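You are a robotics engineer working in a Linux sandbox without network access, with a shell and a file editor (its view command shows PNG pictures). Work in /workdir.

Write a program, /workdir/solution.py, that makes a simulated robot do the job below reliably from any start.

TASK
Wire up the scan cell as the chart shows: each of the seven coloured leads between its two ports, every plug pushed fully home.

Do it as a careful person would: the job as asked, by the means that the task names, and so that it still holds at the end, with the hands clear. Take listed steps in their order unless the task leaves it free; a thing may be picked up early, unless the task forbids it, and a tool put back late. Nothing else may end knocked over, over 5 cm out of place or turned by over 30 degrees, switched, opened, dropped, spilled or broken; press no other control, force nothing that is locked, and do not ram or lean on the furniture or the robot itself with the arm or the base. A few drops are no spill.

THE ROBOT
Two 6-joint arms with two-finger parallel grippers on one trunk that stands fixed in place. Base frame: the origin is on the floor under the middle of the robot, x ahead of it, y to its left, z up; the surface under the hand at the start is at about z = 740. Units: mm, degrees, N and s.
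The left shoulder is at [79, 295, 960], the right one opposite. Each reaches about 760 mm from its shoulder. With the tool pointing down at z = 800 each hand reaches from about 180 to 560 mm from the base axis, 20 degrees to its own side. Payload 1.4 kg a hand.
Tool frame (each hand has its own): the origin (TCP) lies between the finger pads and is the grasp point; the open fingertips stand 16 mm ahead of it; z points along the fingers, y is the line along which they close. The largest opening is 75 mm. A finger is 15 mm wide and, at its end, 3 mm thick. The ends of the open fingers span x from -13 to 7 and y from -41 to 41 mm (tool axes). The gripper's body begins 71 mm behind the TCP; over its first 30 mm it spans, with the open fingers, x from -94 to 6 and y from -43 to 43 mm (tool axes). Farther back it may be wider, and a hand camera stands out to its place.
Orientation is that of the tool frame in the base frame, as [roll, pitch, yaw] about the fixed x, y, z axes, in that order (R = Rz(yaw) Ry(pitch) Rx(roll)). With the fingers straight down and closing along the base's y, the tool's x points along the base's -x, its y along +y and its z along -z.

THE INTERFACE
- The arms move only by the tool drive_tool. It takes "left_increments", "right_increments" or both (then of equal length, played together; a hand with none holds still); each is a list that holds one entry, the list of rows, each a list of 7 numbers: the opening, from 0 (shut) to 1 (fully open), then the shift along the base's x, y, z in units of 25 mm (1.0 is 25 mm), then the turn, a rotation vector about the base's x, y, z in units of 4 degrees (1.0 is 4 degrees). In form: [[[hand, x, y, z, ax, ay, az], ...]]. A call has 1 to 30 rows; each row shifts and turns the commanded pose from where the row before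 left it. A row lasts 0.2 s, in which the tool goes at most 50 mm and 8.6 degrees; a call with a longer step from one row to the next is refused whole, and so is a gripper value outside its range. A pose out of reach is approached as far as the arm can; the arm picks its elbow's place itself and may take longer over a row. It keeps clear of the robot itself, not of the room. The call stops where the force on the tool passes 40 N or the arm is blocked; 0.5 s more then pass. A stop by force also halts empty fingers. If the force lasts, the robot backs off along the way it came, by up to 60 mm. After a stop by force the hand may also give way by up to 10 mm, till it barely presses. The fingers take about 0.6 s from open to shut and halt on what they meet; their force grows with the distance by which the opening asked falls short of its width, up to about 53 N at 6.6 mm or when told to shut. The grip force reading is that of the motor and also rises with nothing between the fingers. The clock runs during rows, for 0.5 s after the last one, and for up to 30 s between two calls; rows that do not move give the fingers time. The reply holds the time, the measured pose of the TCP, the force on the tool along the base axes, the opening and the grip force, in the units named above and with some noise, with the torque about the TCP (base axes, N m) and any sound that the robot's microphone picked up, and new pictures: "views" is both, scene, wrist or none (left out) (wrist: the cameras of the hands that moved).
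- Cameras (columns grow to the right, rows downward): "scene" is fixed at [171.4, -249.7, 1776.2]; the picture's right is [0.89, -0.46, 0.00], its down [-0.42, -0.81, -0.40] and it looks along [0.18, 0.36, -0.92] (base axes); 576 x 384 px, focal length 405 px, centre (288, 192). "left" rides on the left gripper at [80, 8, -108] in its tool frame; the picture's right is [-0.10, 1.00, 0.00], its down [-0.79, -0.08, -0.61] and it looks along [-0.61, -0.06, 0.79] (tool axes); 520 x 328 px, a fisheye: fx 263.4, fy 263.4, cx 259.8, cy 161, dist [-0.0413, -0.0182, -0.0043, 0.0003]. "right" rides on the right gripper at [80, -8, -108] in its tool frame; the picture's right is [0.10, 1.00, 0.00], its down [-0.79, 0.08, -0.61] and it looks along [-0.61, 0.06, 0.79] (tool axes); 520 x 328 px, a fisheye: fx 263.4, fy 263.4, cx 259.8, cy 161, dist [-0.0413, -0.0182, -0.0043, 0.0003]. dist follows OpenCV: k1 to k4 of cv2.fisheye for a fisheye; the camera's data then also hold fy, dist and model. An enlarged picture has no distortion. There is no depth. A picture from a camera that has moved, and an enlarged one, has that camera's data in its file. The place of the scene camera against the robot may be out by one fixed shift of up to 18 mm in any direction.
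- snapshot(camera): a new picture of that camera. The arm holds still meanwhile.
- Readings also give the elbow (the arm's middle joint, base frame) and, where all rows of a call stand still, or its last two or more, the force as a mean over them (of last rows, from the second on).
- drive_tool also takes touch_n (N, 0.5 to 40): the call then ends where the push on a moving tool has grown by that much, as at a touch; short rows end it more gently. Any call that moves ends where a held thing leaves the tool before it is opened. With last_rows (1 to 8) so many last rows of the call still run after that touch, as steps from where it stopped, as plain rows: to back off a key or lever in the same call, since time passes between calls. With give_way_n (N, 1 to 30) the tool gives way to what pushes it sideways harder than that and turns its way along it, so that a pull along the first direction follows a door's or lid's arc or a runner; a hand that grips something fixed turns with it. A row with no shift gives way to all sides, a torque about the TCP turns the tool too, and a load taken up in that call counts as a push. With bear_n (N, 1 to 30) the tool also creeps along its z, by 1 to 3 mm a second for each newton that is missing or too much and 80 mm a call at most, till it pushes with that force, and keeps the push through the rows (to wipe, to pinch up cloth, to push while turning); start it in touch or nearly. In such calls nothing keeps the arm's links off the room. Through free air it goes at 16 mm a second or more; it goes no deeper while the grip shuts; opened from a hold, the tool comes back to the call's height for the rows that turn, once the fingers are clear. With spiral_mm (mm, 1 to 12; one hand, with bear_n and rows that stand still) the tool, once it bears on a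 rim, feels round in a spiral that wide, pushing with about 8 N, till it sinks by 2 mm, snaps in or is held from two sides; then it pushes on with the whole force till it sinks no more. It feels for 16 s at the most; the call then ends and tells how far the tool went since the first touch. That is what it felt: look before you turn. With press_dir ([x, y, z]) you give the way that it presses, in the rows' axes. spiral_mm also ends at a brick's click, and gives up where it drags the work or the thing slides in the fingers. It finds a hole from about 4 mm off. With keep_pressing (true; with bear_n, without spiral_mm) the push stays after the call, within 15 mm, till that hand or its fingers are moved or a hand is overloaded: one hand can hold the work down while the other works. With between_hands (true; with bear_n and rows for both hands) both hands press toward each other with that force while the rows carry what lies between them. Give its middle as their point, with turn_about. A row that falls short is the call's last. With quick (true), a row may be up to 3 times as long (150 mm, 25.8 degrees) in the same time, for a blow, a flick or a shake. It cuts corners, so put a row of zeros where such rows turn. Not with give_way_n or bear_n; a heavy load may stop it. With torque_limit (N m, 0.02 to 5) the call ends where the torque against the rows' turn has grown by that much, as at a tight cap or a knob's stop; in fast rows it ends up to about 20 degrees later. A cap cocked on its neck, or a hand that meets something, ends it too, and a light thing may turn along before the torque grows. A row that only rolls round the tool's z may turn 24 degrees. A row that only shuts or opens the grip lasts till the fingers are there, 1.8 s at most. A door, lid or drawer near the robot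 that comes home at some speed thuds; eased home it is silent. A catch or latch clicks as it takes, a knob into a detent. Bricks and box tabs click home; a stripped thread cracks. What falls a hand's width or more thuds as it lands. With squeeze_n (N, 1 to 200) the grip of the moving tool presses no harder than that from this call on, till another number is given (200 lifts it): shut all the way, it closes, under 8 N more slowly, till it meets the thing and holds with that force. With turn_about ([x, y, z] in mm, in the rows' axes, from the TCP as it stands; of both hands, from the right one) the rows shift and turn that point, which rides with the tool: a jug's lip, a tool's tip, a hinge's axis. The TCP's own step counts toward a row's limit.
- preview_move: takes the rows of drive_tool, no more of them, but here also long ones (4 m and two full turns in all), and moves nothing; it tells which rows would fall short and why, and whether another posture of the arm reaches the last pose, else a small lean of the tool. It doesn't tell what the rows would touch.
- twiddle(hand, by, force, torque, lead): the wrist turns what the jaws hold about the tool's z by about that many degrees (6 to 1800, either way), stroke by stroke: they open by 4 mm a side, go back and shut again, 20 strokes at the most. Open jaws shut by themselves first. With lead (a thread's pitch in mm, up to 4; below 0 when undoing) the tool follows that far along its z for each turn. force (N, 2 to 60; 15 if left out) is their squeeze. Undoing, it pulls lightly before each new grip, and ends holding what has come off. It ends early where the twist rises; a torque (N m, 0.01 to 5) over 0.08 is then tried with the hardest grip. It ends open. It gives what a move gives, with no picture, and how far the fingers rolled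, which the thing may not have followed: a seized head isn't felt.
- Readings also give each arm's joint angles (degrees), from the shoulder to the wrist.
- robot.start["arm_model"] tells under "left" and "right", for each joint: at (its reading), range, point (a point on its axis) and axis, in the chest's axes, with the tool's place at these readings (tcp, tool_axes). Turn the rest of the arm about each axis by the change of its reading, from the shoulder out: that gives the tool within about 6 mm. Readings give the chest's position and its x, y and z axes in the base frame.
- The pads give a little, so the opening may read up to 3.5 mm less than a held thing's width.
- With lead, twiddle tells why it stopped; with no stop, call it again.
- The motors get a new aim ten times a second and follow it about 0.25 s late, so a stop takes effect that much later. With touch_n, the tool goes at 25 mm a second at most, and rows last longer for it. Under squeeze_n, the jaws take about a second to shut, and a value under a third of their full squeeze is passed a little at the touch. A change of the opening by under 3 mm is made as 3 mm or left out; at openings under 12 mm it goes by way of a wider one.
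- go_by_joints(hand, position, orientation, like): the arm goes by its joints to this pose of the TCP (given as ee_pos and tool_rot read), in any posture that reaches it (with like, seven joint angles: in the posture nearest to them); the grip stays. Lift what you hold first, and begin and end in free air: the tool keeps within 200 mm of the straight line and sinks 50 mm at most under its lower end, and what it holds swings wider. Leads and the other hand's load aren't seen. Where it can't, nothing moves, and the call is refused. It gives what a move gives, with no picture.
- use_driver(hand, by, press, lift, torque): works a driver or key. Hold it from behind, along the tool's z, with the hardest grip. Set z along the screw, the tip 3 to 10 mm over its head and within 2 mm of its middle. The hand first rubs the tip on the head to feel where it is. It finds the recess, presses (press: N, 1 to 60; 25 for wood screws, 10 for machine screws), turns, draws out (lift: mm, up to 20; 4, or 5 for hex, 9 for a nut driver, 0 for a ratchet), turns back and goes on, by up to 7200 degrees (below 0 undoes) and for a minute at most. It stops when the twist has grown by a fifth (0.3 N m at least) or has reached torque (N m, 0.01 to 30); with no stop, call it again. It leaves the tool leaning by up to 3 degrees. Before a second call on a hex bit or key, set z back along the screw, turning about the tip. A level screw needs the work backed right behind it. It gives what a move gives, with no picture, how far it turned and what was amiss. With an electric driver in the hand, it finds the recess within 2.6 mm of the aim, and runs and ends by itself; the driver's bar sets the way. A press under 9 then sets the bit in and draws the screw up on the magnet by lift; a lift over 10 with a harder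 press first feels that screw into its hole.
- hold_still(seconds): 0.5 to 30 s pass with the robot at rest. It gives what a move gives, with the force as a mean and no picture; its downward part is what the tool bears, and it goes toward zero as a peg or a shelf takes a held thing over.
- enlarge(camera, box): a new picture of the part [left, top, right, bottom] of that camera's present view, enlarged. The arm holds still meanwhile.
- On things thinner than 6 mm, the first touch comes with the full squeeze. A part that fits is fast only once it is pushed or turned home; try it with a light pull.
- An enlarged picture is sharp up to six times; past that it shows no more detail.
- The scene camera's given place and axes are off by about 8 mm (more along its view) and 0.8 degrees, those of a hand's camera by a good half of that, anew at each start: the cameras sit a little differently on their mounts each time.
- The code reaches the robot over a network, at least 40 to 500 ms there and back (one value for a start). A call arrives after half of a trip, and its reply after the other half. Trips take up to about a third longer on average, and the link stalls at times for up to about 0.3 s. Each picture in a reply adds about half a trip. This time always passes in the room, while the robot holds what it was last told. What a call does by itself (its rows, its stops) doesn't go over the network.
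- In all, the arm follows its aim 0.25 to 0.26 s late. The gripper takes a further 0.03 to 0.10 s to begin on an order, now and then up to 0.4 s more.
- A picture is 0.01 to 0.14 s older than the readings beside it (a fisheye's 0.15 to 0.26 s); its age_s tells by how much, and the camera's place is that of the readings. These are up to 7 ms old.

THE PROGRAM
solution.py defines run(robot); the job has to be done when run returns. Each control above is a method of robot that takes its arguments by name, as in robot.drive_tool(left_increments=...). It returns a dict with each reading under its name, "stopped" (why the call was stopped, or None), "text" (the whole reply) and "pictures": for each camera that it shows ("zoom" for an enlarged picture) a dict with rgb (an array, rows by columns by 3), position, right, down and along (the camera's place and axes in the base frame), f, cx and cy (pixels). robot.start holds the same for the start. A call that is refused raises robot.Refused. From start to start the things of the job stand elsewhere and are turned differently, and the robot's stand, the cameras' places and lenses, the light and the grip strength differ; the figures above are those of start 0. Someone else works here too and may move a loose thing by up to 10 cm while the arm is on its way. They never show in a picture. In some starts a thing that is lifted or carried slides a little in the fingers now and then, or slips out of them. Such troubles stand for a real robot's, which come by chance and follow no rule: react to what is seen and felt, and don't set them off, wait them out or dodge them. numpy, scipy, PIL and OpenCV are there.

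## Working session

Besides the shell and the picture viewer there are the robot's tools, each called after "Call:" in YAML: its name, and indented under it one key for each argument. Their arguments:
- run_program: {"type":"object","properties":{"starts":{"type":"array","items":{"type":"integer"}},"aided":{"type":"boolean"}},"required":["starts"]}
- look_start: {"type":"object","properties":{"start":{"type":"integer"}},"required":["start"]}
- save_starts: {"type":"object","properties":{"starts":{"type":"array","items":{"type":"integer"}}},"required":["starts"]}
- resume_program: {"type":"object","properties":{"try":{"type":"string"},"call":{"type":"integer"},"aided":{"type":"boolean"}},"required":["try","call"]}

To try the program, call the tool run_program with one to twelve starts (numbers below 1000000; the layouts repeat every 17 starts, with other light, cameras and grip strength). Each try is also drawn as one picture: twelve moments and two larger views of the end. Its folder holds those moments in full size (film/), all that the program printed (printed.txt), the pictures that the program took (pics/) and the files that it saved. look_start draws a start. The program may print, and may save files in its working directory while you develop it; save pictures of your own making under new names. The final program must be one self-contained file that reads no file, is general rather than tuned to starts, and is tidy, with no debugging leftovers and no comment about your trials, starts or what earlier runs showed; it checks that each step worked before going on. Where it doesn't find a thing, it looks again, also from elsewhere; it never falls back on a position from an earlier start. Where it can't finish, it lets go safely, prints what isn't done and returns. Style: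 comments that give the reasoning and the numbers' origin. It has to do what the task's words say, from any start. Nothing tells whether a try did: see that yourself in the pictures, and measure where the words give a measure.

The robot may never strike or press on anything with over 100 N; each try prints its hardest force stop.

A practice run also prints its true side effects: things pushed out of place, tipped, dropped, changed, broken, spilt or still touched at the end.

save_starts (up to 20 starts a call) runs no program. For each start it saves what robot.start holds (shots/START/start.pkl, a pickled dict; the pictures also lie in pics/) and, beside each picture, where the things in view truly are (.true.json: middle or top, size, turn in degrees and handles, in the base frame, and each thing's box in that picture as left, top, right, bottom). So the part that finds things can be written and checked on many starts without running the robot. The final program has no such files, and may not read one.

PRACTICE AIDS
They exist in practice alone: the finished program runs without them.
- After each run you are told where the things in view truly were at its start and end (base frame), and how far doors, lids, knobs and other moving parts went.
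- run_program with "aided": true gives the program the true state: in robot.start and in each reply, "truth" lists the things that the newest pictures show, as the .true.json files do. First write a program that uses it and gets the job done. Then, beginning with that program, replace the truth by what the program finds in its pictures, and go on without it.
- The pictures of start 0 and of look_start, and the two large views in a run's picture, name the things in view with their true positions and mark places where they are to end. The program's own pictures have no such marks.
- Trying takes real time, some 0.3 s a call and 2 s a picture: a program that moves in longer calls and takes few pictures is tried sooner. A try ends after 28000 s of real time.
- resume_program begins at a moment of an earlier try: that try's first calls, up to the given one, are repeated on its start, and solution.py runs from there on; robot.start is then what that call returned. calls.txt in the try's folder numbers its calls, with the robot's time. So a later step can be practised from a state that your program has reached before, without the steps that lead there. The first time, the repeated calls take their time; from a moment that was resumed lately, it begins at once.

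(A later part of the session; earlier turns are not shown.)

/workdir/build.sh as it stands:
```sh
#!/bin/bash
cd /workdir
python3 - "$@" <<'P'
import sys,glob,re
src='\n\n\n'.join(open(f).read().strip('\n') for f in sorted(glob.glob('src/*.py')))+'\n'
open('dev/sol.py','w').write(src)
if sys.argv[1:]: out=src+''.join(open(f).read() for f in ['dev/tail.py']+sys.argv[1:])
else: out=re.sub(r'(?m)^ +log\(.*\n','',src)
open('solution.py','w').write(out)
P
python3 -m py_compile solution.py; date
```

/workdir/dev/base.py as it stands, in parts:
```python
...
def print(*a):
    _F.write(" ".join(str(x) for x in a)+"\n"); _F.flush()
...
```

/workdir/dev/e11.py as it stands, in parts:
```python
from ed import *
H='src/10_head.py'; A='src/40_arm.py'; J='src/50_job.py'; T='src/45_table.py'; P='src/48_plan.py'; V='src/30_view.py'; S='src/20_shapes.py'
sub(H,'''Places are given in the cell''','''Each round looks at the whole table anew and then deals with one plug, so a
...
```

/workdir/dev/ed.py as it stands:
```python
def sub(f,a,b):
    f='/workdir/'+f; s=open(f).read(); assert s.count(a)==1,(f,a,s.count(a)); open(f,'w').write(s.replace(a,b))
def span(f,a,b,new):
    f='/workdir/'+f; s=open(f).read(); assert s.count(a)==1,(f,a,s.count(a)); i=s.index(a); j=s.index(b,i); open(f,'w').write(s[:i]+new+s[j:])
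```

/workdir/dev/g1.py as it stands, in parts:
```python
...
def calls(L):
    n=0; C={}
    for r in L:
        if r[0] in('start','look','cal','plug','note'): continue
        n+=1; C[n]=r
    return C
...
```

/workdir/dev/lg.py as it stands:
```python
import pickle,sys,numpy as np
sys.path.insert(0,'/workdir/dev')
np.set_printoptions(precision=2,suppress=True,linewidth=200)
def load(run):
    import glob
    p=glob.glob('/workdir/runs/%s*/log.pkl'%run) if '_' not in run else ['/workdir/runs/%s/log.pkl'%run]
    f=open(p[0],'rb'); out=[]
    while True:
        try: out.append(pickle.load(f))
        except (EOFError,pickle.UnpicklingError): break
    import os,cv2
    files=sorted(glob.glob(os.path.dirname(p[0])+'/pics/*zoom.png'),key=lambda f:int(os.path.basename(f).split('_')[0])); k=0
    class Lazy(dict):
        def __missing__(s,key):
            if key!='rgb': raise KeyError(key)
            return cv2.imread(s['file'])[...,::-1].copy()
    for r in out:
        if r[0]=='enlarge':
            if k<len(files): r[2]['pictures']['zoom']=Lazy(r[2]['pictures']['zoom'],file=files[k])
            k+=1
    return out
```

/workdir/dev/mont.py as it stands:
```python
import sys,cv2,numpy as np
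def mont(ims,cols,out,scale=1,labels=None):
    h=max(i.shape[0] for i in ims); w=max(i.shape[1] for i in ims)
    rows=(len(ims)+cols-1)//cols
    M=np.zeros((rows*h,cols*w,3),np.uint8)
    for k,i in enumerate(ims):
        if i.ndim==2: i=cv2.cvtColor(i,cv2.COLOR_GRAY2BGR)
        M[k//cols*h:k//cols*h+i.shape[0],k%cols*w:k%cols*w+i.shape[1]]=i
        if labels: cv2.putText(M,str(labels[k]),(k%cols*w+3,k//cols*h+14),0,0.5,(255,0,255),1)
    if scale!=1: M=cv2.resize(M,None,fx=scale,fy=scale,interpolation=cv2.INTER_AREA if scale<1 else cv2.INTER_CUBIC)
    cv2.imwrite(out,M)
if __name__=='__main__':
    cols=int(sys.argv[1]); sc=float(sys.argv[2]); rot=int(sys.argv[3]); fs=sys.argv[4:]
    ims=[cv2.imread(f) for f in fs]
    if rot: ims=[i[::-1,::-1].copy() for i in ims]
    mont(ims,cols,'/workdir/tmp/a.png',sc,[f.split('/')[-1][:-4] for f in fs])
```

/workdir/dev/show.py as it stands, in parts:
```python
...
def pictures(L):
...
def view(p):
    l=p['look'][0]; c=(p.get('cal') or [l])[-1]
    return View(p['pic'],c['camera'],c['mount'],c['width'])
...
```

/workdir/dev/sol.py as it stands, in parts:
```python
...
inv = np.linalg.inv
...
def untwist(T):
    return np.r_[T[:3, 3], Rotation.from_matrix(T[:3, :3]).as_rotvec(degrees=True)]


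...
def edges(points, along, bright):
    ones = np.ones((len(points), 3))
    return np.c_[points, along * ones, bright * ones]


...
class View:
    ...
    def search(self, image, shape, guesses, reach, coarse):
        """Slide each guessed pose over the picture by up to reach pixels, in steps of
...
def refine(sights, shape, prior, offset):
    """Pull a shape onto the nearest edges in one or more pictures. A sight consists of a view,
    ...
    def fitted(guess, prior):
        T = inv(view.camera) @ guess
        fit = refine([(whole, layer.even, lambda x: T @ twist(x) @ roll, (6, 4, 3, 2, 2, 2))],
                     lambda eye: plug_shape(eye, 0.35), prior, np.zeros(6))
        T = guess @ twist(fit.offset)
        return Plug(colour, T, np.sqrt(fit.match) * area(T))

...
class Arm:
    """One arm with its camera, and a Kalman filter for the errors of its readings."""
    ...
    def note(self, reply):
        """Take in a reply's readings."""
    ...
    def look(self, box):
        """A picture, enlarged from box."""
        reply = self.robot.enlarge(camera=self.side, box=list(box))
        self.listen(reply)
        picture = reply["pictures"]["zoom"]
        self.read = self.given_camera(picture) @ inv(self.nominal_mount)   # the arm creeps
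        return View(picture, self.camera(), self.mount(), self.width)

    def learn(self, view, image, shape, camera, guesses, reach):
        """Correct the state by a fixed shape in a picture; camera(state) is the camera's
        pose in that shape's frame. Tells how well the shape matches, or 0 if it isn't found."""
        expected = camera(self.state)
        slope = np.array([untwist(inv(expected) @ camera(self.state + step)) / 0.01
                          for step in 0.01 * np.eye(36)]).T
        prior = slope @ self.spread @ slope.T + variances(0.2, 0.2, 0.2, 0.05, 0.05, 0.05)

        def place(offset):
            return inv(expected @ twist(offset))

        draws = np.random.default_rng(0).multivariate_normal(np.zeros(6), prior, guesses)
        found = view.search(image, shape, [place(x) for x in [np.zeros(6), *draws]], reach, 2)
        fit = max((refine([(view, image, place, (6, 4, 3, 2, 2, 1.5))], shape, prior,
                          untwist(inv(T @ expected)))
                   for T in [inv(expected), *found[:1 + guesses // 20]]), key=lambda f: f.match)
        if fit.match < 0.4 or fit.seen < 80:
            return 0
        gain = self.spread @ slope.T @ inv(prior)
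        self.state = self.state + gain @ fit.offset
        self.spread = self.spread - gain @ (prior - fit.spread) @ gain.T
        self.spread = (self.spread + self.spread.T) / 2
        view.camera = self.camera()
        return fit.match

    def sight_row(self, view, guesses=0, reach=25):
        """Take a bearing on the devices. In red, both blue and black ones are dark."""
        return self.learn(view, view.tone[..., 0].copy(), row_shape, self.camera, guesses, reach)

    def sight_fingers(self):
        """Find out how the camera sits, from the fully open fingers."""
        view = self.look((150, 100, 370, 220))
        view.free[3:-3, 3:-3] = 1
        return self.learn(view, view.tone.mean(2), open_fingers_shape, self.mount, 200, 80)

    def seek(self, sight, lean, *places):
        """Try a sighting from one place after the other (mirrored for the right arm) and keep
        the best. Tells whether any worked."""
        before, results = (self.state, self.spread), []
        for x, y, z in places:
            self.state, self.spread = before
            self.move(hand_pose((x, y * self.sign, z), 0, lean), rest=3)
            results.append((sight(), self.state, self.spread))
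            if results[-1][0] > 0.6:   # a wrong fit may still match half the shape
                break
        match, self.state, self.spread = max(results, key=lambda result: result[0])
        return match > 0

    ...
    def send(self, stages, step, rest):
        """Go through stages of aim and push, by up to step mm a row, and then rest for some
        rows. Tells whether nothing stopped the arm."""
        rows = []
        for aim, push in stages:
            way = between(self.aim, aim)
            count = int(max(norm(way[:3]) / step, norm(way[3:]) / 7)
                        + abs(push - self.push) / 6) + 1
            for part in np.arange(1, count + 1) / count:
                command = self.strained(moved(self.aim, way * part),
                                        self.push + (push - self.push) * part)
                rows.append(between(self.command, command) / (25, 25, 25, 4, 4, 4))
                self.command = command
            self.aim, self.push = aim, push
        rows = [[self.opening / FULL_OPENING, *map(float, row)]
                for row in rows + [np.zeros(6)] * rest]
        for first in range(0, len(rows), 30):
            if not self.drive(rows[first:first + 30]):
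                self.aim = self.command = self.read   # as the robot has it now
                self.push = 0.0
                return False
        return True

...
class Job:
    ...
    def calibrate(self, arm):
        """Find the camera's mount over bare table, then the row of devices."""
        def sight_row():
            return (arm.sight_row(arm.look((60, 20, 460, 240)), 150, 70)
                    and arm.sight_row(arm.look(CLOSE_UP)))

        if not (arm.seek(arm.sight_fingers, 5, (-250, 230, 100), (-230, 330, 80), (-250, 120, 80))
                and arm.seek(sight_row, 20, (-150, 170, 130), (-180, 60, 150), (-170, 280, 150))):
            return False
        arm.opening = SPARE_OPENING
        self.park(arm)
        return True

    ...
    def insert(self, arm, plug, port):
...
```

View /workdir/tmp/a.png

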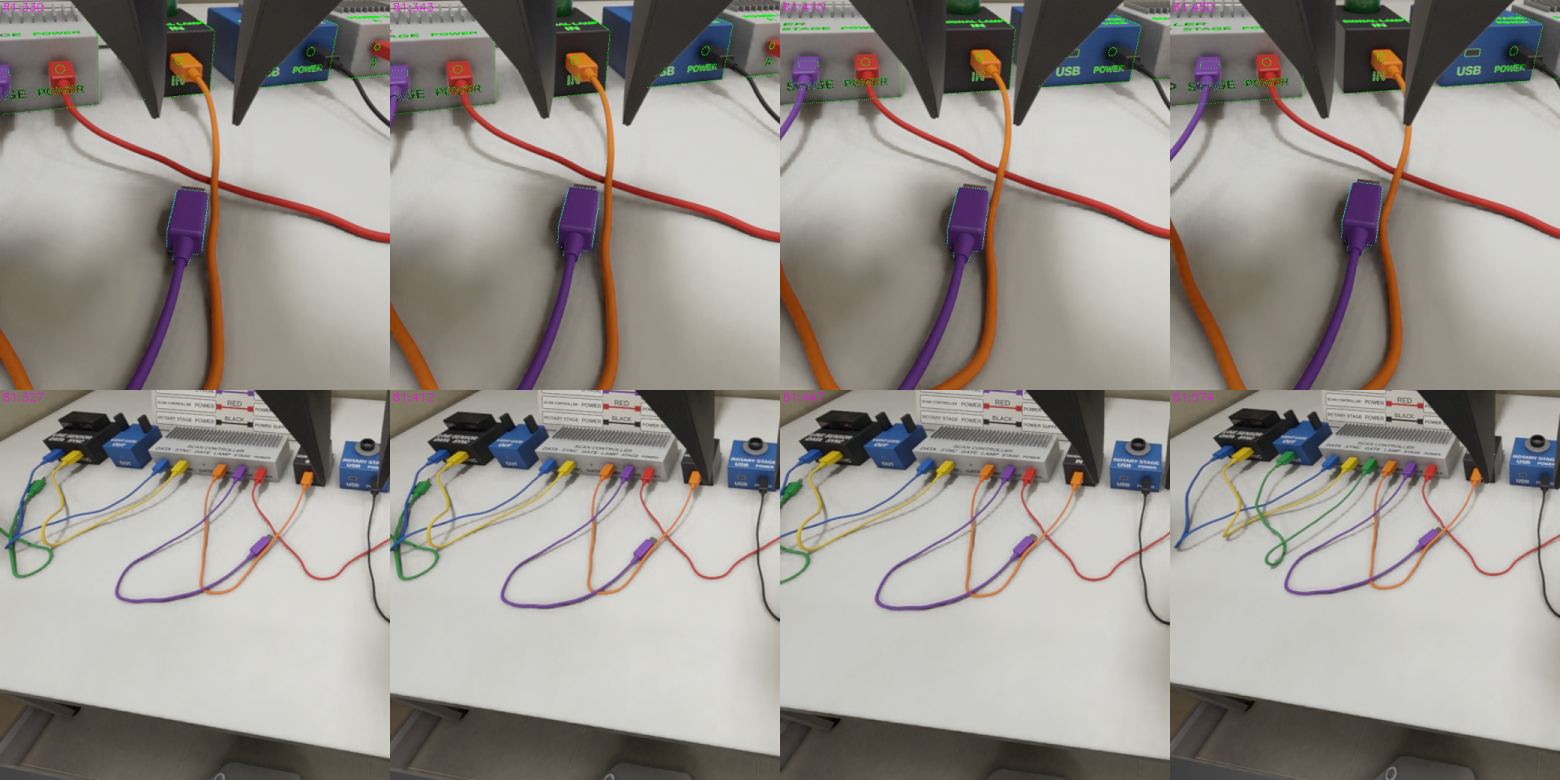

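```bash
cd /workdir/dev && for r in 020_start20:203 021_start37:342 021_start42:620 021_start43:633 025_start71:198; do bash b2.sh ${r%:*} | awk -F'[@ ]' -v n=${r#*:} '$2>n-60 && $2<n+70' | cut -c1-240; echo; done; cat top.py | head -30
```

```text
6@152 s5+9 | pur -240,-337,-88 RSU | D r | !! stopped in row 10 (right hand): the held thing left the tool; the commanded pose is now the measu
7@169 s5+9 | pur -243,-344,-97 RSU | D r | !blocked | OK
8@191 s6+8 | bla -85,-244,-25 RSP | D r | hold 26 28 8.00 0.00 0 14 | LIFT [-175 -205 2] [-130 -426] 1.00 | !pop | !blocked | OK
9@221 s6+8 | pur -71,-150,11 SCS | D r | held 1.27 [-0 0 -3 0 -21 0] 1.00 | !blocked | MISSED | MISSED | MISSED | MISSED | ASIDE [30 -60 0] 0.00

11@286 s6+8 | bla -212,-385,-24 RSP | D r | OK
12@309 s7+7 | bla -94,-542,-34 PSB | D r | OK
13@332 s8+6 | red -220,-97,-49 PSA | D r | LIFT [-206 50 2] [-130 -254] -1.00 | !thud thud thud | !blocked | OK
14@361 s9+5 | red -132,-322,-4 SCP | D r | held 1.21 [-1 0 0 0 -5 1] 1.00 | OK
15@388 s10+4 | ora -115,40,2 SLI | D r | LIFT [-191 54 2] [-130 -50] -1.00 | OK

23@582 s11+3 | blu -16,101,-5 SCD | D l | !pop | OK
24@608 s12+2 | yel -16,289,-0 LSS | D l | hold 28 -24 7.66 1.13 0 28 | !pop | LIFT [-155 223 2] [-130 169] 1.00 | !blocked | ASIDE [0 -60 0] 0.00
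25@634 s12+2 | yel -19,60,-0 LSS | D l | hold 32 8 5.54 1.62 0 32 | !pop | LIFT [-160 127 2] [-130 119] 1.00 | !blocked | !blocked | OK
26@664 s13+1 | yel -187,147,-128 SCS | RELAY left -10 0 [-90 150 0] | pick True 18.00
27@683 s13+1 | yel -81,151,7 SCS | D l | pick True 11.70 | !blocked | OK

23@601 s14+0
24@625 s12+2 | red -16,-100,1 SCP | D l | hold 26 0 3.30 0.90 0 26 | !pop | LIFT [-135 -205 3] [-130 -280] 1.00 | !pop thud | OK
25@651 s13+1 | red -119,-196,-148 PSA | RELAY left -10 0 [-190 -110 0] | pick True 15.20 | !out of reach
26@671 s13+1 | red -184,-122,-8 PSA | D r | pick True 11.80 | !blocked | OK
27@694 s14+0 | cpu 149.12

6@148 s5+9 | pur -241,-329,-91 RSU | D r | held 1.07 [-1 0 -6 -0 -3 1] 1.00 | !blocked | OK
7@171 s6+8 | bla -120,-259,-56 PSB | D r | hold 26 28 8.03 0.00 0 14 | pick False 25.60
8@189 s6+8 | bla -102,-221,-28 RSP | D r | hold 28 8 4.93 0.00 0 28 | LIFT [-191 -176 2] [-130 -426] 1.00 | !pop | OK
9@216 s6+8 | bla -172,-414,-45 PSB | D r | pick True 11.90 | !blocked | OK
10@238 s7+7 | pur -208,-250,98 SCS | D r | OK
11@260 s8+6 | red -87,-20,-44 PSA | RELAY left 32 0 [-130 -40 0] | hold 26 -24 8.00 0.00 0 14

# top.py cols scale run[:k,k,..] ... : top-down picture of surveys (k = index of the survey; a-b ranges)
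from show import *
def ortho(P,note,s=0.5):
    xs=np.arange(30,-370,-1/s); ys=np.arange(480,-560,-1/s); pts=grid(xs,ys,4).reshape(len(xs),len(ys),3)
    out=np.zeros((len(xs),len(ys),3),np.uint8); best=np.full(out.shape[:2],1e9)
    for n in note['views']:
        v=view(P[n]); px=v.pixels(pts); d=np.where(sample(v.free,px)>0,norm(pts-v.camera[:3,3],axis=2),2e9)
        im=np.uint8(255*np.clip(sample(v.rgb,px)/np.percentile(v.grey,90)*.9,0,1)**.7)[...,::-1]; m=d<best; out[m]=im[m]; best[m]=d[m]
    for p in note['loose']:
        a,b=[(int((480-q[1])*s),int((30-q[0])*s)) for q in apply(p[1],[(0,0,0),(32,0,0)])]; cv2.line(out,a,b,(255,0,255),1,cv2.LINE_AA)
    for port,y in PORT_Y.items():
        c=dict(blue=(255,80,0),yellow=(0,230,230),green=(0,180,0),orange=(0,128,255),purple=(200,0,160),red=(0,0,255),black=(0,0,0))[PORT_COLOUR[port]]
        cv2.circle(out,(int((480-y)*s),6),5,(255,255,255),-1); cv2.circle(out,(int((480-y)*s),6),4,c,-1 if port in note['seated'] else 2)
    return out
if __name__=='__main__':
    ims=[];names=[]
    for a in sys.argv[3:]:
        run,_,ks=a.partition(':'); L=load(run); P=pictures(L); notes=[r for r in L if r[0]=='note' and 'views' in r[2]]
        ks=[j for k in (ks or '0').split(',') for j in ([len(notes)-1] if k=='e' else range(int(k.split('-')[0]),int(k.split('-')[-1])+1))]
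        for k in ks:
            if k<len(notes): ims.append(ortho(P,notes[k][2],float(sys.argv[2]))); names.append('%s:%d@%d'%(run[9:],k,notes[k][1]))
    for im,n in zip(ims,names): cv2.putText(im,n,(2,im.shape[0]-4),0,.45,(255,0,255),1); im[-1]=255; im[:,-1]=255
    mont(ims,int(sys.argv[1]),'/workdir/tmp/a.png',1,['']*len(ims))
```

```bash
cd /workdir/dev && python3 top.py 3 0.55 025_start88:0,3,4,5,11,12 021_start37:13,14,15 025_start71:8,9,14 020_start20:7,8,9
```

```text
(no output)
```

View /workdir/tmp/a.png

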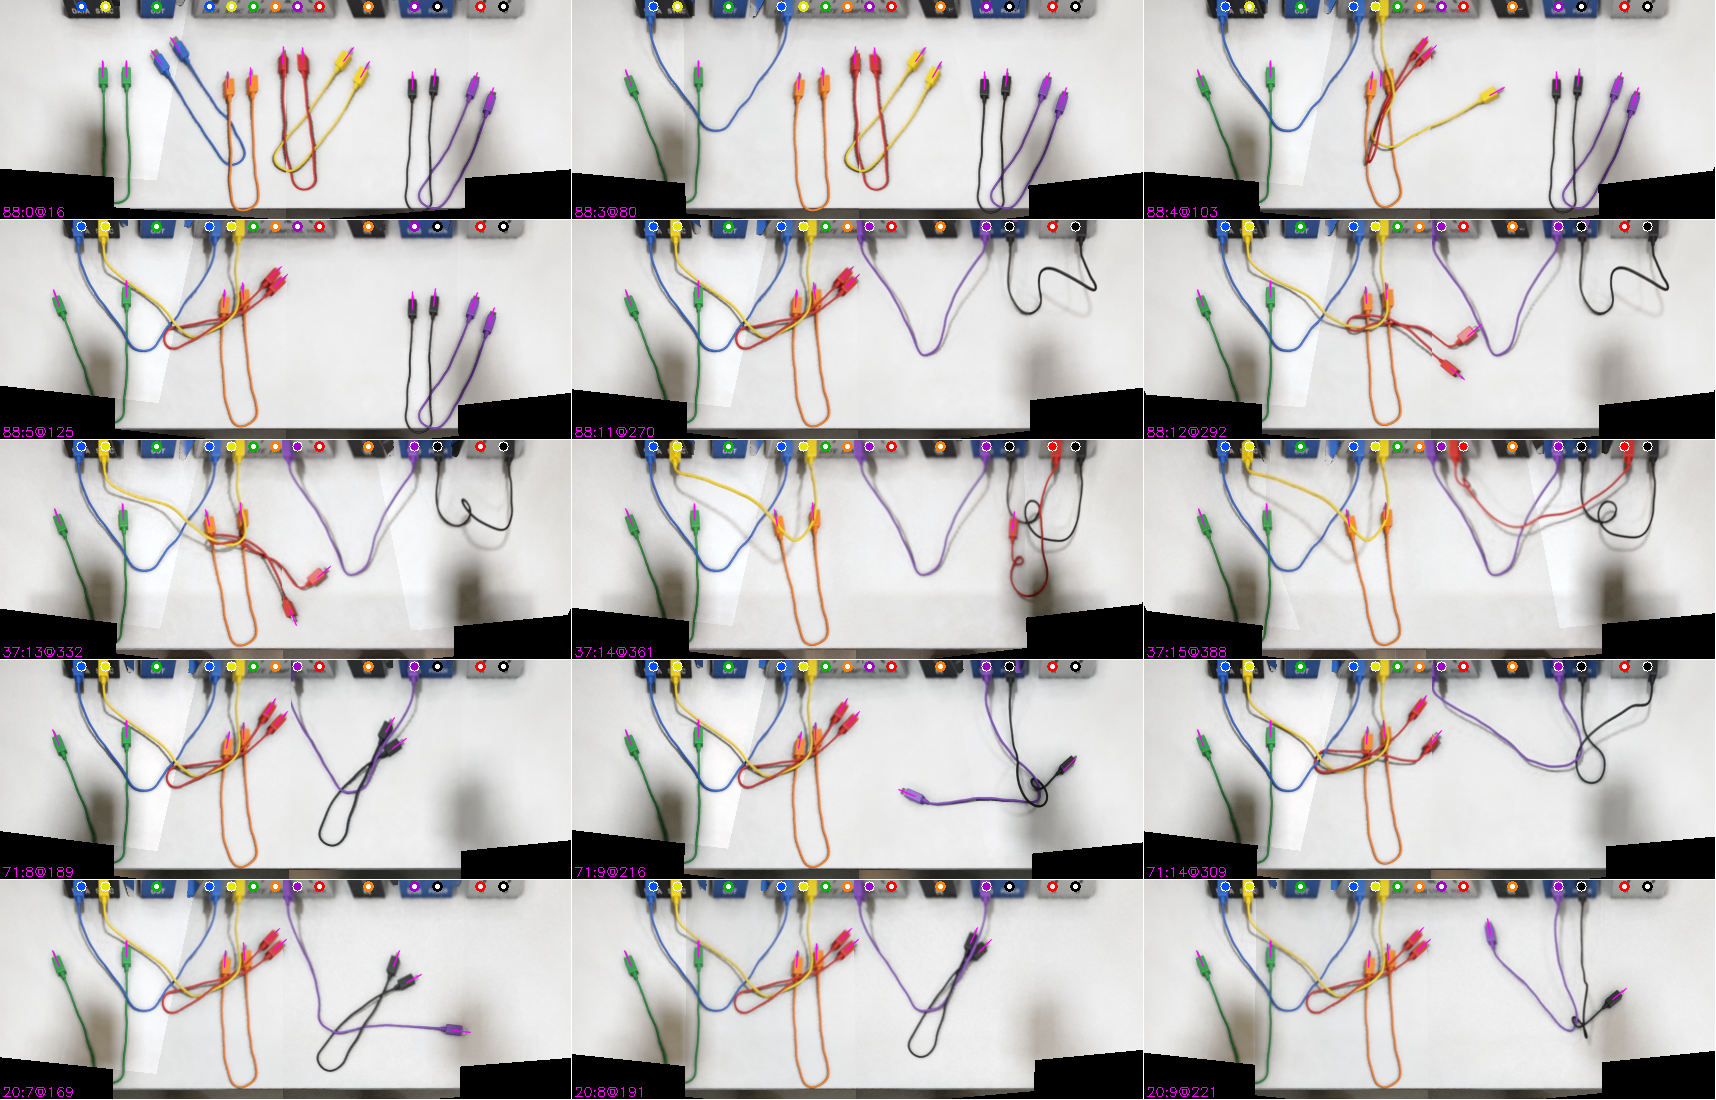

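```bash
cd /workdir/dev; cat k2.py; cat mkresume.py; nproc; python3 - <<'P'
import glob,re,numpy as np
out=[]
for f in glob.glob('/workdir/runs/0[12][01589]_*/out.txt'):
    if f.split('/')[-2][:3]<'018': continue
    roll=None
    for l in open(f):
        m=re.match(r'\d+ +inspect (\S+) \[(.*)\]',l)
        if m: v=[float(x) for x in m.group(2).split()]; roll=(v[3],float(m.group(1)),v[5],v[2])
        if 'TOW' in l or 'SURVEY' in l: roll=None
        m=re.match(r'\d+ +gentle (\S+)',l)
        if m and roll:
            a=abs((roll[0]+90)%180-90)
            if 7<a<83 and abs(roll[2])<20: out.append((round(a),float(m.group(1)),roll[1]))
            roll=None
print(sorted(out))
P
```

```text
# replay finger sighting with the real code
from show import *
import glob,time,os
cv2.setNumThreads(1)
class R: pass
for run in sys.argv[1:]:
    L=load(run); P=pictures(L); rb=R(); rb.start=L[0][2]
    for n,p in P.items():
        if 'cal' in p and not p['cal'][0]['row']:
            a=Arm(rb,p['cal'][0]['side']); rb.enlarge=lambda **k: dict(text='',pictures=dict(zoom=p['pic']))
            res=[]
            M=a.nominal_mount
            for dz in (-8,-4,0,4,8,12):
                a=Arm(rb,p['cal'][0]['side']); a.nominal_mount=M@shift(z=dz); t=time.time()
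                res.append('%.2f/%.1f'%(a.sight_fingers(),a.state[a.MOUNT][2]+dz))
            print(run,n,*res,'%.1fs'%(time.time()-t))
from lg import *
L=load(sys.argv[1]); s=dict(L[0][2]); s.pop('truth',None); s['text']=''
def plain(x):
    if isinstance(x,dict): return {k:plain(v) for k,v in x.items()}
    if isinstance(x,np.ndarray): return x.tolist()
    if isinstance(x,(list,tuple)): return [plain(v) for v in x]
    if isinstance(x,np.generic): return x.item()
    return x
open('resume.py','w').write('_START=%r\n'%plain(s)+'''
_i=Job.__init__
def _init(self,robot):
    now=robot.hold_still(seconds=0.5); robot.start=_START; _i(self,robot)
    for a in self.arms: a.note(now); a.aim=a.command=a.read
    self.table.seated=set(PORT_Y)
Job.__init__=_init
ROUNDS=3
''')
st=[r[2]['states'] for r in L if r[0]=='note' and 'states' in r[2] and r[1]<=int(sys.argv[2])+4][-1]
open('resume.py','a').write('_ST=%r\n'%plain(st)+'''
def _cal(self,arm):
    arm.state,arm.spread=map(np.array,_ST[self.arms.index(arm)]); arm.opening=26; return True
Job.calibrate=_cal
''')
2
[(7, 15.3, 0.85), (7, 15.5, 0.75), (8, 15.2, 0.88), (8, 15.4, 0.89), (8, 15.4, 0.93), (8, 15.6, 0.87), (8, 15.7, 0.85), (8, 15.7, 0.85), (9, 15.2, 0.86), (9, 15.3, 0.86), (9, 15.4, 0.83), (9, 15.5, 0.86), (9, 15.7, 0.78), (10, 12.6, 0.69), (10, 15.3, 0.81), (10, 15.4, 0.79), (10, 15.4, 0.93), (10, 15.4, 0.93), (10, 15.6, 0.86), (11, 15.4, 0.91), (11, 15.6, 0.81), (12, 15.5, 0.87), (12, 15.6, 0.81), (12, 16.0, 0.88), (13, 16.0, 0.71), (14, 4.5, 0.86), (16, 15.6, 0.73), (17, 11.5, 0.87), (17, 15.4, 0.85), (18, 3.5, 0.45), (18, 15.5, 0.87), (19, 18.4, 0.98), (20, 15.4, 0.83), (20, 15.7, 0.98), (20, 17.8, 0.97), (22, 18.5, 0.94), (23, 18.6, 0.98), (24, 15.1, 0.92), (24, 15.6, 0.97), (24, 18.5, 0.65), (30, 18.7, 0.76), (33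, 19.2, 0.94), (36, 0.0, 0.96), (38, 15.2, 0.61), (40, 15.4, 0.74), (40, 15.4, 0.76), (45, 15.1, 0.75), (55, 15.6, 0.77), (60, 12.6, 0.65), (61, 15.5, 0.67), (66, 12.5, 0.8), (68, 12.4, 0.94), (68, 12.6, 0.63), (68, 12.6, 0.87), (69, 15.8, 0.51), (70, 12.7, 0.75), (72, 15.5, 0.77), (72, 15.5, 0.8), (75, 12.6, 0.95), (76, 12.6, 0.46), (77, 12.6, 0.77), (77, 12.6, 0.89), (77, 18.7, 0.72), (79, 15.4, 0.67), (81, 12.8, 0.88), (81, 12.8, 0.98), (81, 15.4, 0.72), (83, 0.0, 0.72), (83, 15.2, 0.95), (83, 16.0, 0.85)]
```

```bash
cd /workdir/dev && cat > c9.py <<'P'
# builds tmp/cal.pkl : data of the calibration of each arm
from show import *
import glob,pickle
D=[]
for d in sorted(sum([glob.glob('/workdir/runs/%s_*'%k) for k in ('018','019','020','021','025')],[])):
    run=d.split('/')[-1]
    if run[:3]=='018' and glob.glob('/workdir/runs/019'+run[3:]): continue
    L=load(run); P=pictures(L); calls=[None]+[r for r in L if r[0] not in('start','look','cal','plug','note')]
    for side in('left','right'):
        ns=[n for n,p in P.items() if 'cal' in p and p['cal'][0]['side']==side]
        f=[n for n in ns if not P[n]['cal'][0]['row']][-1]; r=[n for n in ns if P[n]['cal'][0]['row']][:4]
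        pic=lambda n: dict(P[n]['pic'],rgb=P[n]['pic']['rgb'])
        rd=lambda n: [c[2] for c in calls[1:n] if c[0]=='drive_tool' and side+'_increments' in c[1]][-1]
        D.append(dict(run=run,side=side,start=L[0][2],f=(rd(f),pic(f)),r=[(rd(n),pic(n),P[n]['cal'][0]) for n in r]))
        print(run,side,' '.join('%.2f'%P[n]['cal'][0]['fit'][2] for n in r),end=' | ' if side=='left' else '\n')
pickle.dump(D,open('/workdir/tmp/cal.pkl','wb'))
P
python3 c9.py
```

```text
018_start12 left 0.66 0.92 0.64 0.92 | 018_start12 right 0.64 0.91 0.67 0.84
018_start14 left 0.56 0.89 0.57 0.86 | 018_start14 right 0.63 0.89 0.65 0.84
019_start1 left 0.64 0.87 0.65 0.92 | 019_start1 right 0.65 0.93 0.66 0.84
019_start11 left 0.68 0.98 0.67 0.94 | 019_start11 right 0.64 0.87 0.69 0.86
019_start2 left 0.64 0.89 0.65 0.92 | 019_start2 right 0.53 0.82 0.59 0.77
019_start3 left 0.57 0.82 0.58 0.86 | 019_start3 right 0.61 0.89 0.64 0.81
019_start6 left 0.55 0.88 0.62 0.89 | 019_start6 right 0.65 0.92 0.70 0.89
019_start7 left 0.63 0.91 0.62 0.90 | 019_start7 right 0.60 0.88 0.63 0.81
019_start8 left 0.52 0.83 0.54 0.83 | 019_start8 right 0.60 0.91 0.64 0.84
019_start9 left 0.60 0.87 0.61 0.89 | 019_start9 right 0.64 0.89 0.65 0.84
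020_start20 left 0.62 0.90 0.63 0.91 | 020_start20 right 0.59 0.86 0.62 0.79
020_start21 left 0.66 0.93 0.66 0.93 | 020_start21 right 0.60 0.90 0.60 0.79
020_start22 left 0.60 0.87 0.60 0.91 | 020_start22 right 0.55 0.81 0.58 0.74
020_start27 left 0.68 0.93 0.67 0.94 | 020_start27 right 0.64 0.90 0.67 0.86
020_start29 left 0.68 0.94 0.68 0.94 | 020_start29 right 0.65 0.91 0.68 0.86
020_start30 left 0.63 0.94 0.64 0.92 | 020_start30 right 0.67 0.92 0.71 0.87
020_start32 left 0.57 0.82 0.59 0.89 | 020_start32 right 0.60 0.88 0.64 0.83
020_start33 left 0.59 0.85 0.60 0.90 | 020_start33 right 0.54 0.83 0.57 0.75
021_start34 left 0.62 0.89 0.64 0.90 | 021_start34 right 0.59 0.89 0.61 0.77
021_start35 left 0.51 0.81 0.53 0.83 | 021_start35 right 0.65 0.93 0.68 0.85
021_start36 left 0.58 0.82 0.58 0.88 | 021_start36 right 0.64 0.91 0.68 0.86
021_start37 left 0.66 0.89 0.66 0.93 | 021_start37 right 0.52 0.81 0.55 0.70
021_start40 left 0.46 0.55 0.42 0.47 | 021_start40 right 0.57 0.88 0.62 0.80
021_start41 left 0.67 0.93 0.66 0.94 | 021_start41 right 0.63 0.88 0.65 0.85
021_start42 left 0.62 0.89 0.63 0.90 | 021_start42 right 0.64 0.94 0.68 0.87
021_start43 left 0.63 0.88 0.64 0.91 | 021_start43 right 0.65 0.91 0.65 0.84
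021_start45 left 0.63 0.95 0.63 0.91 | 021_start45 right 0.62 0.88 0.66 0.84
021_start47 left 0.61 0.94 0.62 0.90 | 021_start47 right 0.66 0.92 0.70 0.87
021_start48 left 0.60 0.93 0.59 0.89 | 021_start48 right 0.62 0.89 0.67 0.83
025_start68 left 0.62 0.92 0.64 0.91 | 025_start68 right 0.66 0.93 0.68 0.86
025_start69 left 0.56 0.82 0.58 0.89 | 025_start69 right 0.56 0.88 0.59 0.73
025_start70 left 0.48 0.75 0.51 0.82 | 025_start70 right 0.66 0.92 0.69 0.85
025_start71 left 0.65 0.88 0.66 0.93 | 025_start71 right 0.65 0.91 0.67 0.86
025_start72 left 0.46 0.61 0.47 0.57 | 025_start72 right 0.63 0.93 0.64 0.84
025_start73 left 0.58 0.88 0.59 0.89 | 025_start73 right 0.57 0.82 0.60 0.78
025_start74 left 0.47 0.71 0.51 0.81 | 025_start74 right 0.55 0.85 0.60 0.75
025_start80 left 0.66 0.93 0.66 0.92 | 025_start80 right 0.60 0.87 0.62 0.79
025_start81 left 0.57 0.91 0.58 0.87 | 025_start81 right 0.58 0.87 0.61 0.81
025_start83 left 0.66 0.88 0.67 0.94 | 025_start83 right 0.60 0.88 0.64 0.83
025_start84 left 0.63 0.90 0.62 0.91 | 025_start84 right 0.64 0.88 0.66 0.85
025_start88 left 0.67 0.91 0.67 0.92 | 025_start88 right 0.63 0.90 0.66 0.84
```

```bash
cd /workdir/dev && cat > /tmp/w.py <<'P'
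import sys; sys.path.insert(0,'/workdir/dev')
from ed import *
A='src/40_arm.py'; J='src/50_job.py'
span(A,"        draws = np.random.default_rng(0)","        if fit.match < 0.4","""        def fitted(T):
            return refine([(view, image, place, (6, 4, 3, 2, 2, 1.5))], shape, prior,
                          untwist(inv(T @ expected)))

        # From a poor guess, only a part of the shape is pulled into place. So guess anew,
        # in ever smaller circles round the best fit so far.
        fit, centre, dice = fitted(inv(expected)), np.zeros(6), np.random.default_rng(0)
        for size in (1, 0.7, 0.4) if guesses else (0,):
            draws = dice.multivariate_normal(centre, size ** 2 * prior, guesses)
            found = view.search(image, shape, [place(x) for x in [centre, *draws]], reach, 2)
            fit = max(fit, *map(fitted, found[:1 + guesses // 20]), key=lambda fit: fit.match)
            centre = fit.offset
""")
sub(A,'''    def seek(self, sight, lean, *places):
        """Try a sighting from one place after the other (mirrored for the right arm) and keep
        the best. Tells whether any worked."""''','''    def seek(self, sight, sure, lean, *places):
        """Try a sighting from one place after the other (mirrored for the right arm), until
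        one matches better than sure, and keep the best. Tells whether any worked."""''')
sub(A,"""            if results[-1][0] > 0.6:   # a wrong fit may still match half the shape
""","""            if results[-1][0] > sure:
""")
span(J,"        if not (arm.seek(arm.sight_fingers","            return False","""        # A wrong fit may still match one of the two fingers, or 60 % of the devices' edges.
        if not (arm.seek(arm.sight_fingers, 0.6, 5,
                         (-250, 230, 100), (-230, 330, 80), (-250, 120, 80))
                and arm.seek(sight_row, 0.78, 20,
                             (-150, 170, 130), (-180, 60, 150), (-170, 280, 150))):
""")
P
cp sol.py sol_v9.py; python3 /tmp/w.py; bash ../build.sh
cat > c10.py <<'P'
import sys,pickle,time,importlib,numpy as np,cv2
sys.path.insert(0,'/workdir/dev'); S=importlib.import_module(sys.argv[1]); cv2.setNumThreads(1)
D=pickle.load(open('/workdir/tmp/cal.pkl','rb')); rng=np.random.default_rng(5)
class R: pass
bad=0;tot=0;T=0
for d in D:
    rb=R(); rb.start=d['start']; a=S.Arm(rb,d['side'])
    def use(x): a.note(x[0]); rb.enlarge=lambda **k: dict(text='',pictures=dict(zoom=x[1]))
    use(d['f']); mf=a.sight_fingers(); s0,p0=a.state,a.spread; res=[]
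    dm=np.abs(a.state[a.MOUNT]-d['r'][0][2]['state'][a.MOUNT])[:3].max()
    for k in range(int(sys.argv[2])):
        a.state,a.spread=s0.copy(),p0
        if k: a.state[:18]+=rng.normal(size=18)*a.DOUBT[:18]*0.4
        t=time.time(); use(d['r'][0]); m1=a.sight_row(a.look((0,0,1,1)),150,70); T+=time.time()-t
        use(d['r'][1]); m2=a.sight_row(a.look((0,0,1,1))); res.append((m1,m2))
    best=max(max(r[1] for r in res),d['r'][1][2]['fit'][2],0.72); nb=sum(r[1]<best-0.05 for r in res); bad+=nb; tot+=len(res)
    if nb or dm>1.5: print(d['run'],d['side'],'fingers %.2f %.1f'%(mf,dm),*['%.2f/%.2f'%r for r in res],flush=True)
print(sys.argv[1],'bad',bad,'of',tot,'%.1f s each'%(T/tot))
P
export OMP_NUM_THREADS=1 OPENBLAS_NUM_THREADS=1; (timeout 3000 python3 c10.py sol_v9 3 > ../tmp/c_old.txt 2>&1 &) ; timeout 3000 python3 c10.py sol 3 > ../tmp/c_new.txt 2>&1; cat ../tmp/c_old.txt ../tmp/c_new.txt
```

```text
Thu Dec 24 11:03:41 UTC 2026
Still running in the background as job /tmp/bash_jobs.1000/af6e236eb8b2 (pid 9444).
```

```bash
cd /workdir && grep -n "snagged" src/*.py; sed -n '/    def pick/,/    def see_held/p;/    def lift_out/,/    def carry/p' src/50_job.py
```

```text
src/50_job.py:25:        self.snagged = False        # the last plug taken up had another lead round it
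src/50_job.py:146:        if self.is_snagged(arm, plug.colour, self.table.across(plug)):
src/50_job.py:148:            self.snagged = True
src/50_job.py:160:    def is_snagged(self, arm, colour, others):
src/50_job.py:383:        blocked, self.snagged = hopeless or self.snagged or hold.crowding > 14, False
    def pick(self, arm, plug, hold):
        """Take a plug up by its body. Tells whether the hand has it, and nothing else."""
        widest = PLUG_WIDTHS[1] if 20 < abs(roll(plug.pose)) < 70 else WIDE
        if not (self.close_on(arm, hold) and PLUG_WIDTHS[0] < arm.width < widest):
            arm.grip(hold.opening)
            return False
        # Shutting centres the plug between the pads and squares it to them.
        tool = arm.tool()
        seen = inv(tool) @ plug.pose
        along, across = unit(seen[:3, 0] * (1, 0, 1)), np.array([0, -np.sign(seen[0, 0]), 0])
        self.held = pose(np.c_[along, across, np.cross(along, across)], seen[:3, 3] * (1, 0, 1))
        arm.grip(0)
        # First slide it out from under a lead that lies across one of its ends.
        way = 35 * (bool(self.table.across(plug, end=-8)) - bool(self.table.across(plug, start=6)))
        if plug.pose[0, 3] > -40:
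            way = -35
        out = shift(*min(way, -50 - plug.pose[0, 3]) * flat(plug.pose)[:2, 0], 6) @ tool
        if not arm.move(out, shift(z=35) @ out, step=12, rest=2):
            return False
        if self.is_snagged(arm, plug.colour, self.table.across(plug)):
            # Carried off like that, it would tear the other lead out of its ports.
            self.snagged = True
            self.put_down(arm, flat(out @ self.held) @ shift(z=BODY[2]))
            return False
        return True

    def see_held(self, arm, colour):
    def lift_out(self, arm, plug, port):
        """Lift a lead right out from among the others by the plug in the hand. Its twin hangs
        500 mm lower. Let that down in the open, and lay the cable toward the plug's port."""
        twin, side = Plug(plug.colour, landing_place(self.table, plug, port), 0.0), port_side(port)
        self.table.loose = [twin, *(other for other in self.table.loose
                                    if other.colour != plug.colour)]
        log("   LIFT", self.lift, twin.pose[:2, 3], side)
        x, y = np.clip(self.lift[0], -200, -140), self.lift[1]
        far = np.clip(y + 520 * np.sign(np.mean(port_range(plug.colour)) - y), -400, 300)
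        # Shaking makes a loop slide down that has caught on the cable. A wired one has to
        # let go at the far point. As the twin topples, it comes 40 mm toward the robot.
        rise = [aloft(arm, x, y, z) for z in (220, 300, 350)]
        shake = [aloft(arm, x + 18 * (-1) ** i, y, 350 + 8 * i) for i in range(26)]
        descent = [aloft(arm, *twin.pose[:2, 3] + (40 - 0.4 * way, side * way), z)
                   for way, z in ((0, 550), (0, 490), (50, 430), (120, 330), (170, 200))]
        return (arm.move(*rise, step=15) and arm.move(*shake, step=45, rest=3)
                and arm.move(aloft(arm, x, far, 550), *descent, step=15))

    def carry(self, arm, plug, goal, rest=0):
```

```bash
cd /workdir; tail -n 30 tmp/c_old.txt; echo ------; tail -n 30 tmp/c_new.txt; cat /tmp/bash_jobs.1000/af6e236eb8b2/stdout | tail -20; cat /tmp/bash_jobs.1000/af6e236eb8b2/stderr | tail
```

```text
018_start14 right fingers 0.72 2.1 0.63/0.87 0.62/0.87 0.62/0.87
019_start11 left fingers 0.74 0.2 0.68/0.98 0.61/0.55 0.68/0.98
019_start7 right fingers 0.74 0.6 0.60/0.89 0.50/0.67 0.60/0.88
019_start8 left fingers 0.73 0.1 0.52/0.83 0.51/0.84 0.44/0.50
019_start8 right fingers 0.68 0.3 0.60/0.91 0.50/0.61 0.60/0.90
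019_start9 left fingers 0.71 0.2 0.60/0.87 0.58/0.87 0.53/0.65
020_start21 left fingers 0.63 0.2 0.66/0.93 0.66/0.93 0.48/0.40
020_start21 right fingers 0.69 0.4 0.59/0.90 0.60/0.90 0.50/0.82
020_start30 left fingers 0.76 13.3 0.63/0.93 0.63/0.94 0.63/0.93
020_start32 right fingers 0.74 0.1 0.60/0.88 0.51/0.65 0.60/0.88
020_start33 left fingers 0.71 0.1 0.59/0.85 0.49/0.56 0.59/0.85
021_start40 left fingers 0.72 0.0 0.46/0.56 0.54/0.83 0.54/0.84
021_start42 right fingers 0.69 0.2 0.64/0.94 0.64/0.94 0.53/0.82
021_start43 left fingers 0.70 0.1 0.63/0.89 0.47/0.72 0.63/0.89
021_start43 right fingers 0.78 0.1 0.65/0.90 0.52/0.42 0.00/0.00
021_start45 left fingers 0.71 0.1 0.63/0.95 0.63/0.94 0.56/0.52
025_start72 left fingers 0.67 0.2 0.46/0.61 0.46/0.61 0.00/0.00
025_start74 left fingers 0.78 0.0 0.47/0.76 0.52/0.80 0.51/0.83
025_start81 right fingers 0.73 0.2 0.58/0.87 0.58/0.88 0.49/0.69
025_start83 right fingers 0.73 0.2 0.60/0.89 0.60/0.88 0.48/0.58
sol_v9 bad 21 of 246 1.2 s each
------
018_start14 right fingers 0.75 2.1 0.63/0.87 0.63/0.87 0.63/0.87
020_start30 left fingers 0.76 13.3 0.63/0.93 0.63/0.93 0.63/0.93
sol bad 0 of 246 3.7 s each
019_start8 right fingers 0.68 0.3 0.60/0.91 0.50/0.61 0.60/0.90
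019_start9 left fingers 0.71 0.2 0.60/0.87 0.58/0.87 0.53/0.65
020_start21 left fingers 0.63 0.2 0.66/0.93 0.66/0.93 0.48/0.40
020_start21 right fingers 0.69 0.4 0.59/0.90 0.60/0.90 0.50/0.82
020_start30 left fingers 0.76 13.3 0.63/0.93 0.63/0.94 0.63/0.93
020_start32 right fingers 0.74 0.1 0.60/0.88 0.51/0.65 0.60/0.88
020_start33 left fingers 0.71 0.1 0.59/0.85 0.49/0.56 0.59/0.85
021_start40 left fingers 0.72 0.0 0.46/0.56 0.54/0.83 0.54/0.84
021_start42 right fingers 0.69 0.2 0.64/0.94 0.64/0.94 0.53/0.82
021_start43 left fingers 0.70 0.1 0.63/0.89 0.47/0.72 0.63/0.89
021_start43 right fingers 0.78 0.1 0.65/0.90 0.52/0.42 0.00/0.00
021_start45 left fingers 0.71 0.1 0.63/0.95 0.63/0.94 0.56/0.52
025_start72 left fingers 0.67 0.2 0.46/0.61 0.46/0.61 0.00/0.00
025_start74 left fingers 0.78 0.0 0.47/0.76 0.52/0.80 0.51/0.83
025_start81 right fingers 0.73 0.2 0.58/0.87 0.58/0.88 0.49/0.69
025_start83 right fingers 0.73 0.2 0.60/0.89 0.60/0.88 0.48/0.58
sol_v9 bad 21 of 246 1.2 s each
018_start14 right fingers 0.75 2.1 0.63/0.87 0.63/0.87 0.63/0.87
020_start30 left fingers 0.76 13.3 0.63/0.93 0.63/0.93 0.63/0.93
sol bad 0 of 246 3.7 s each
```

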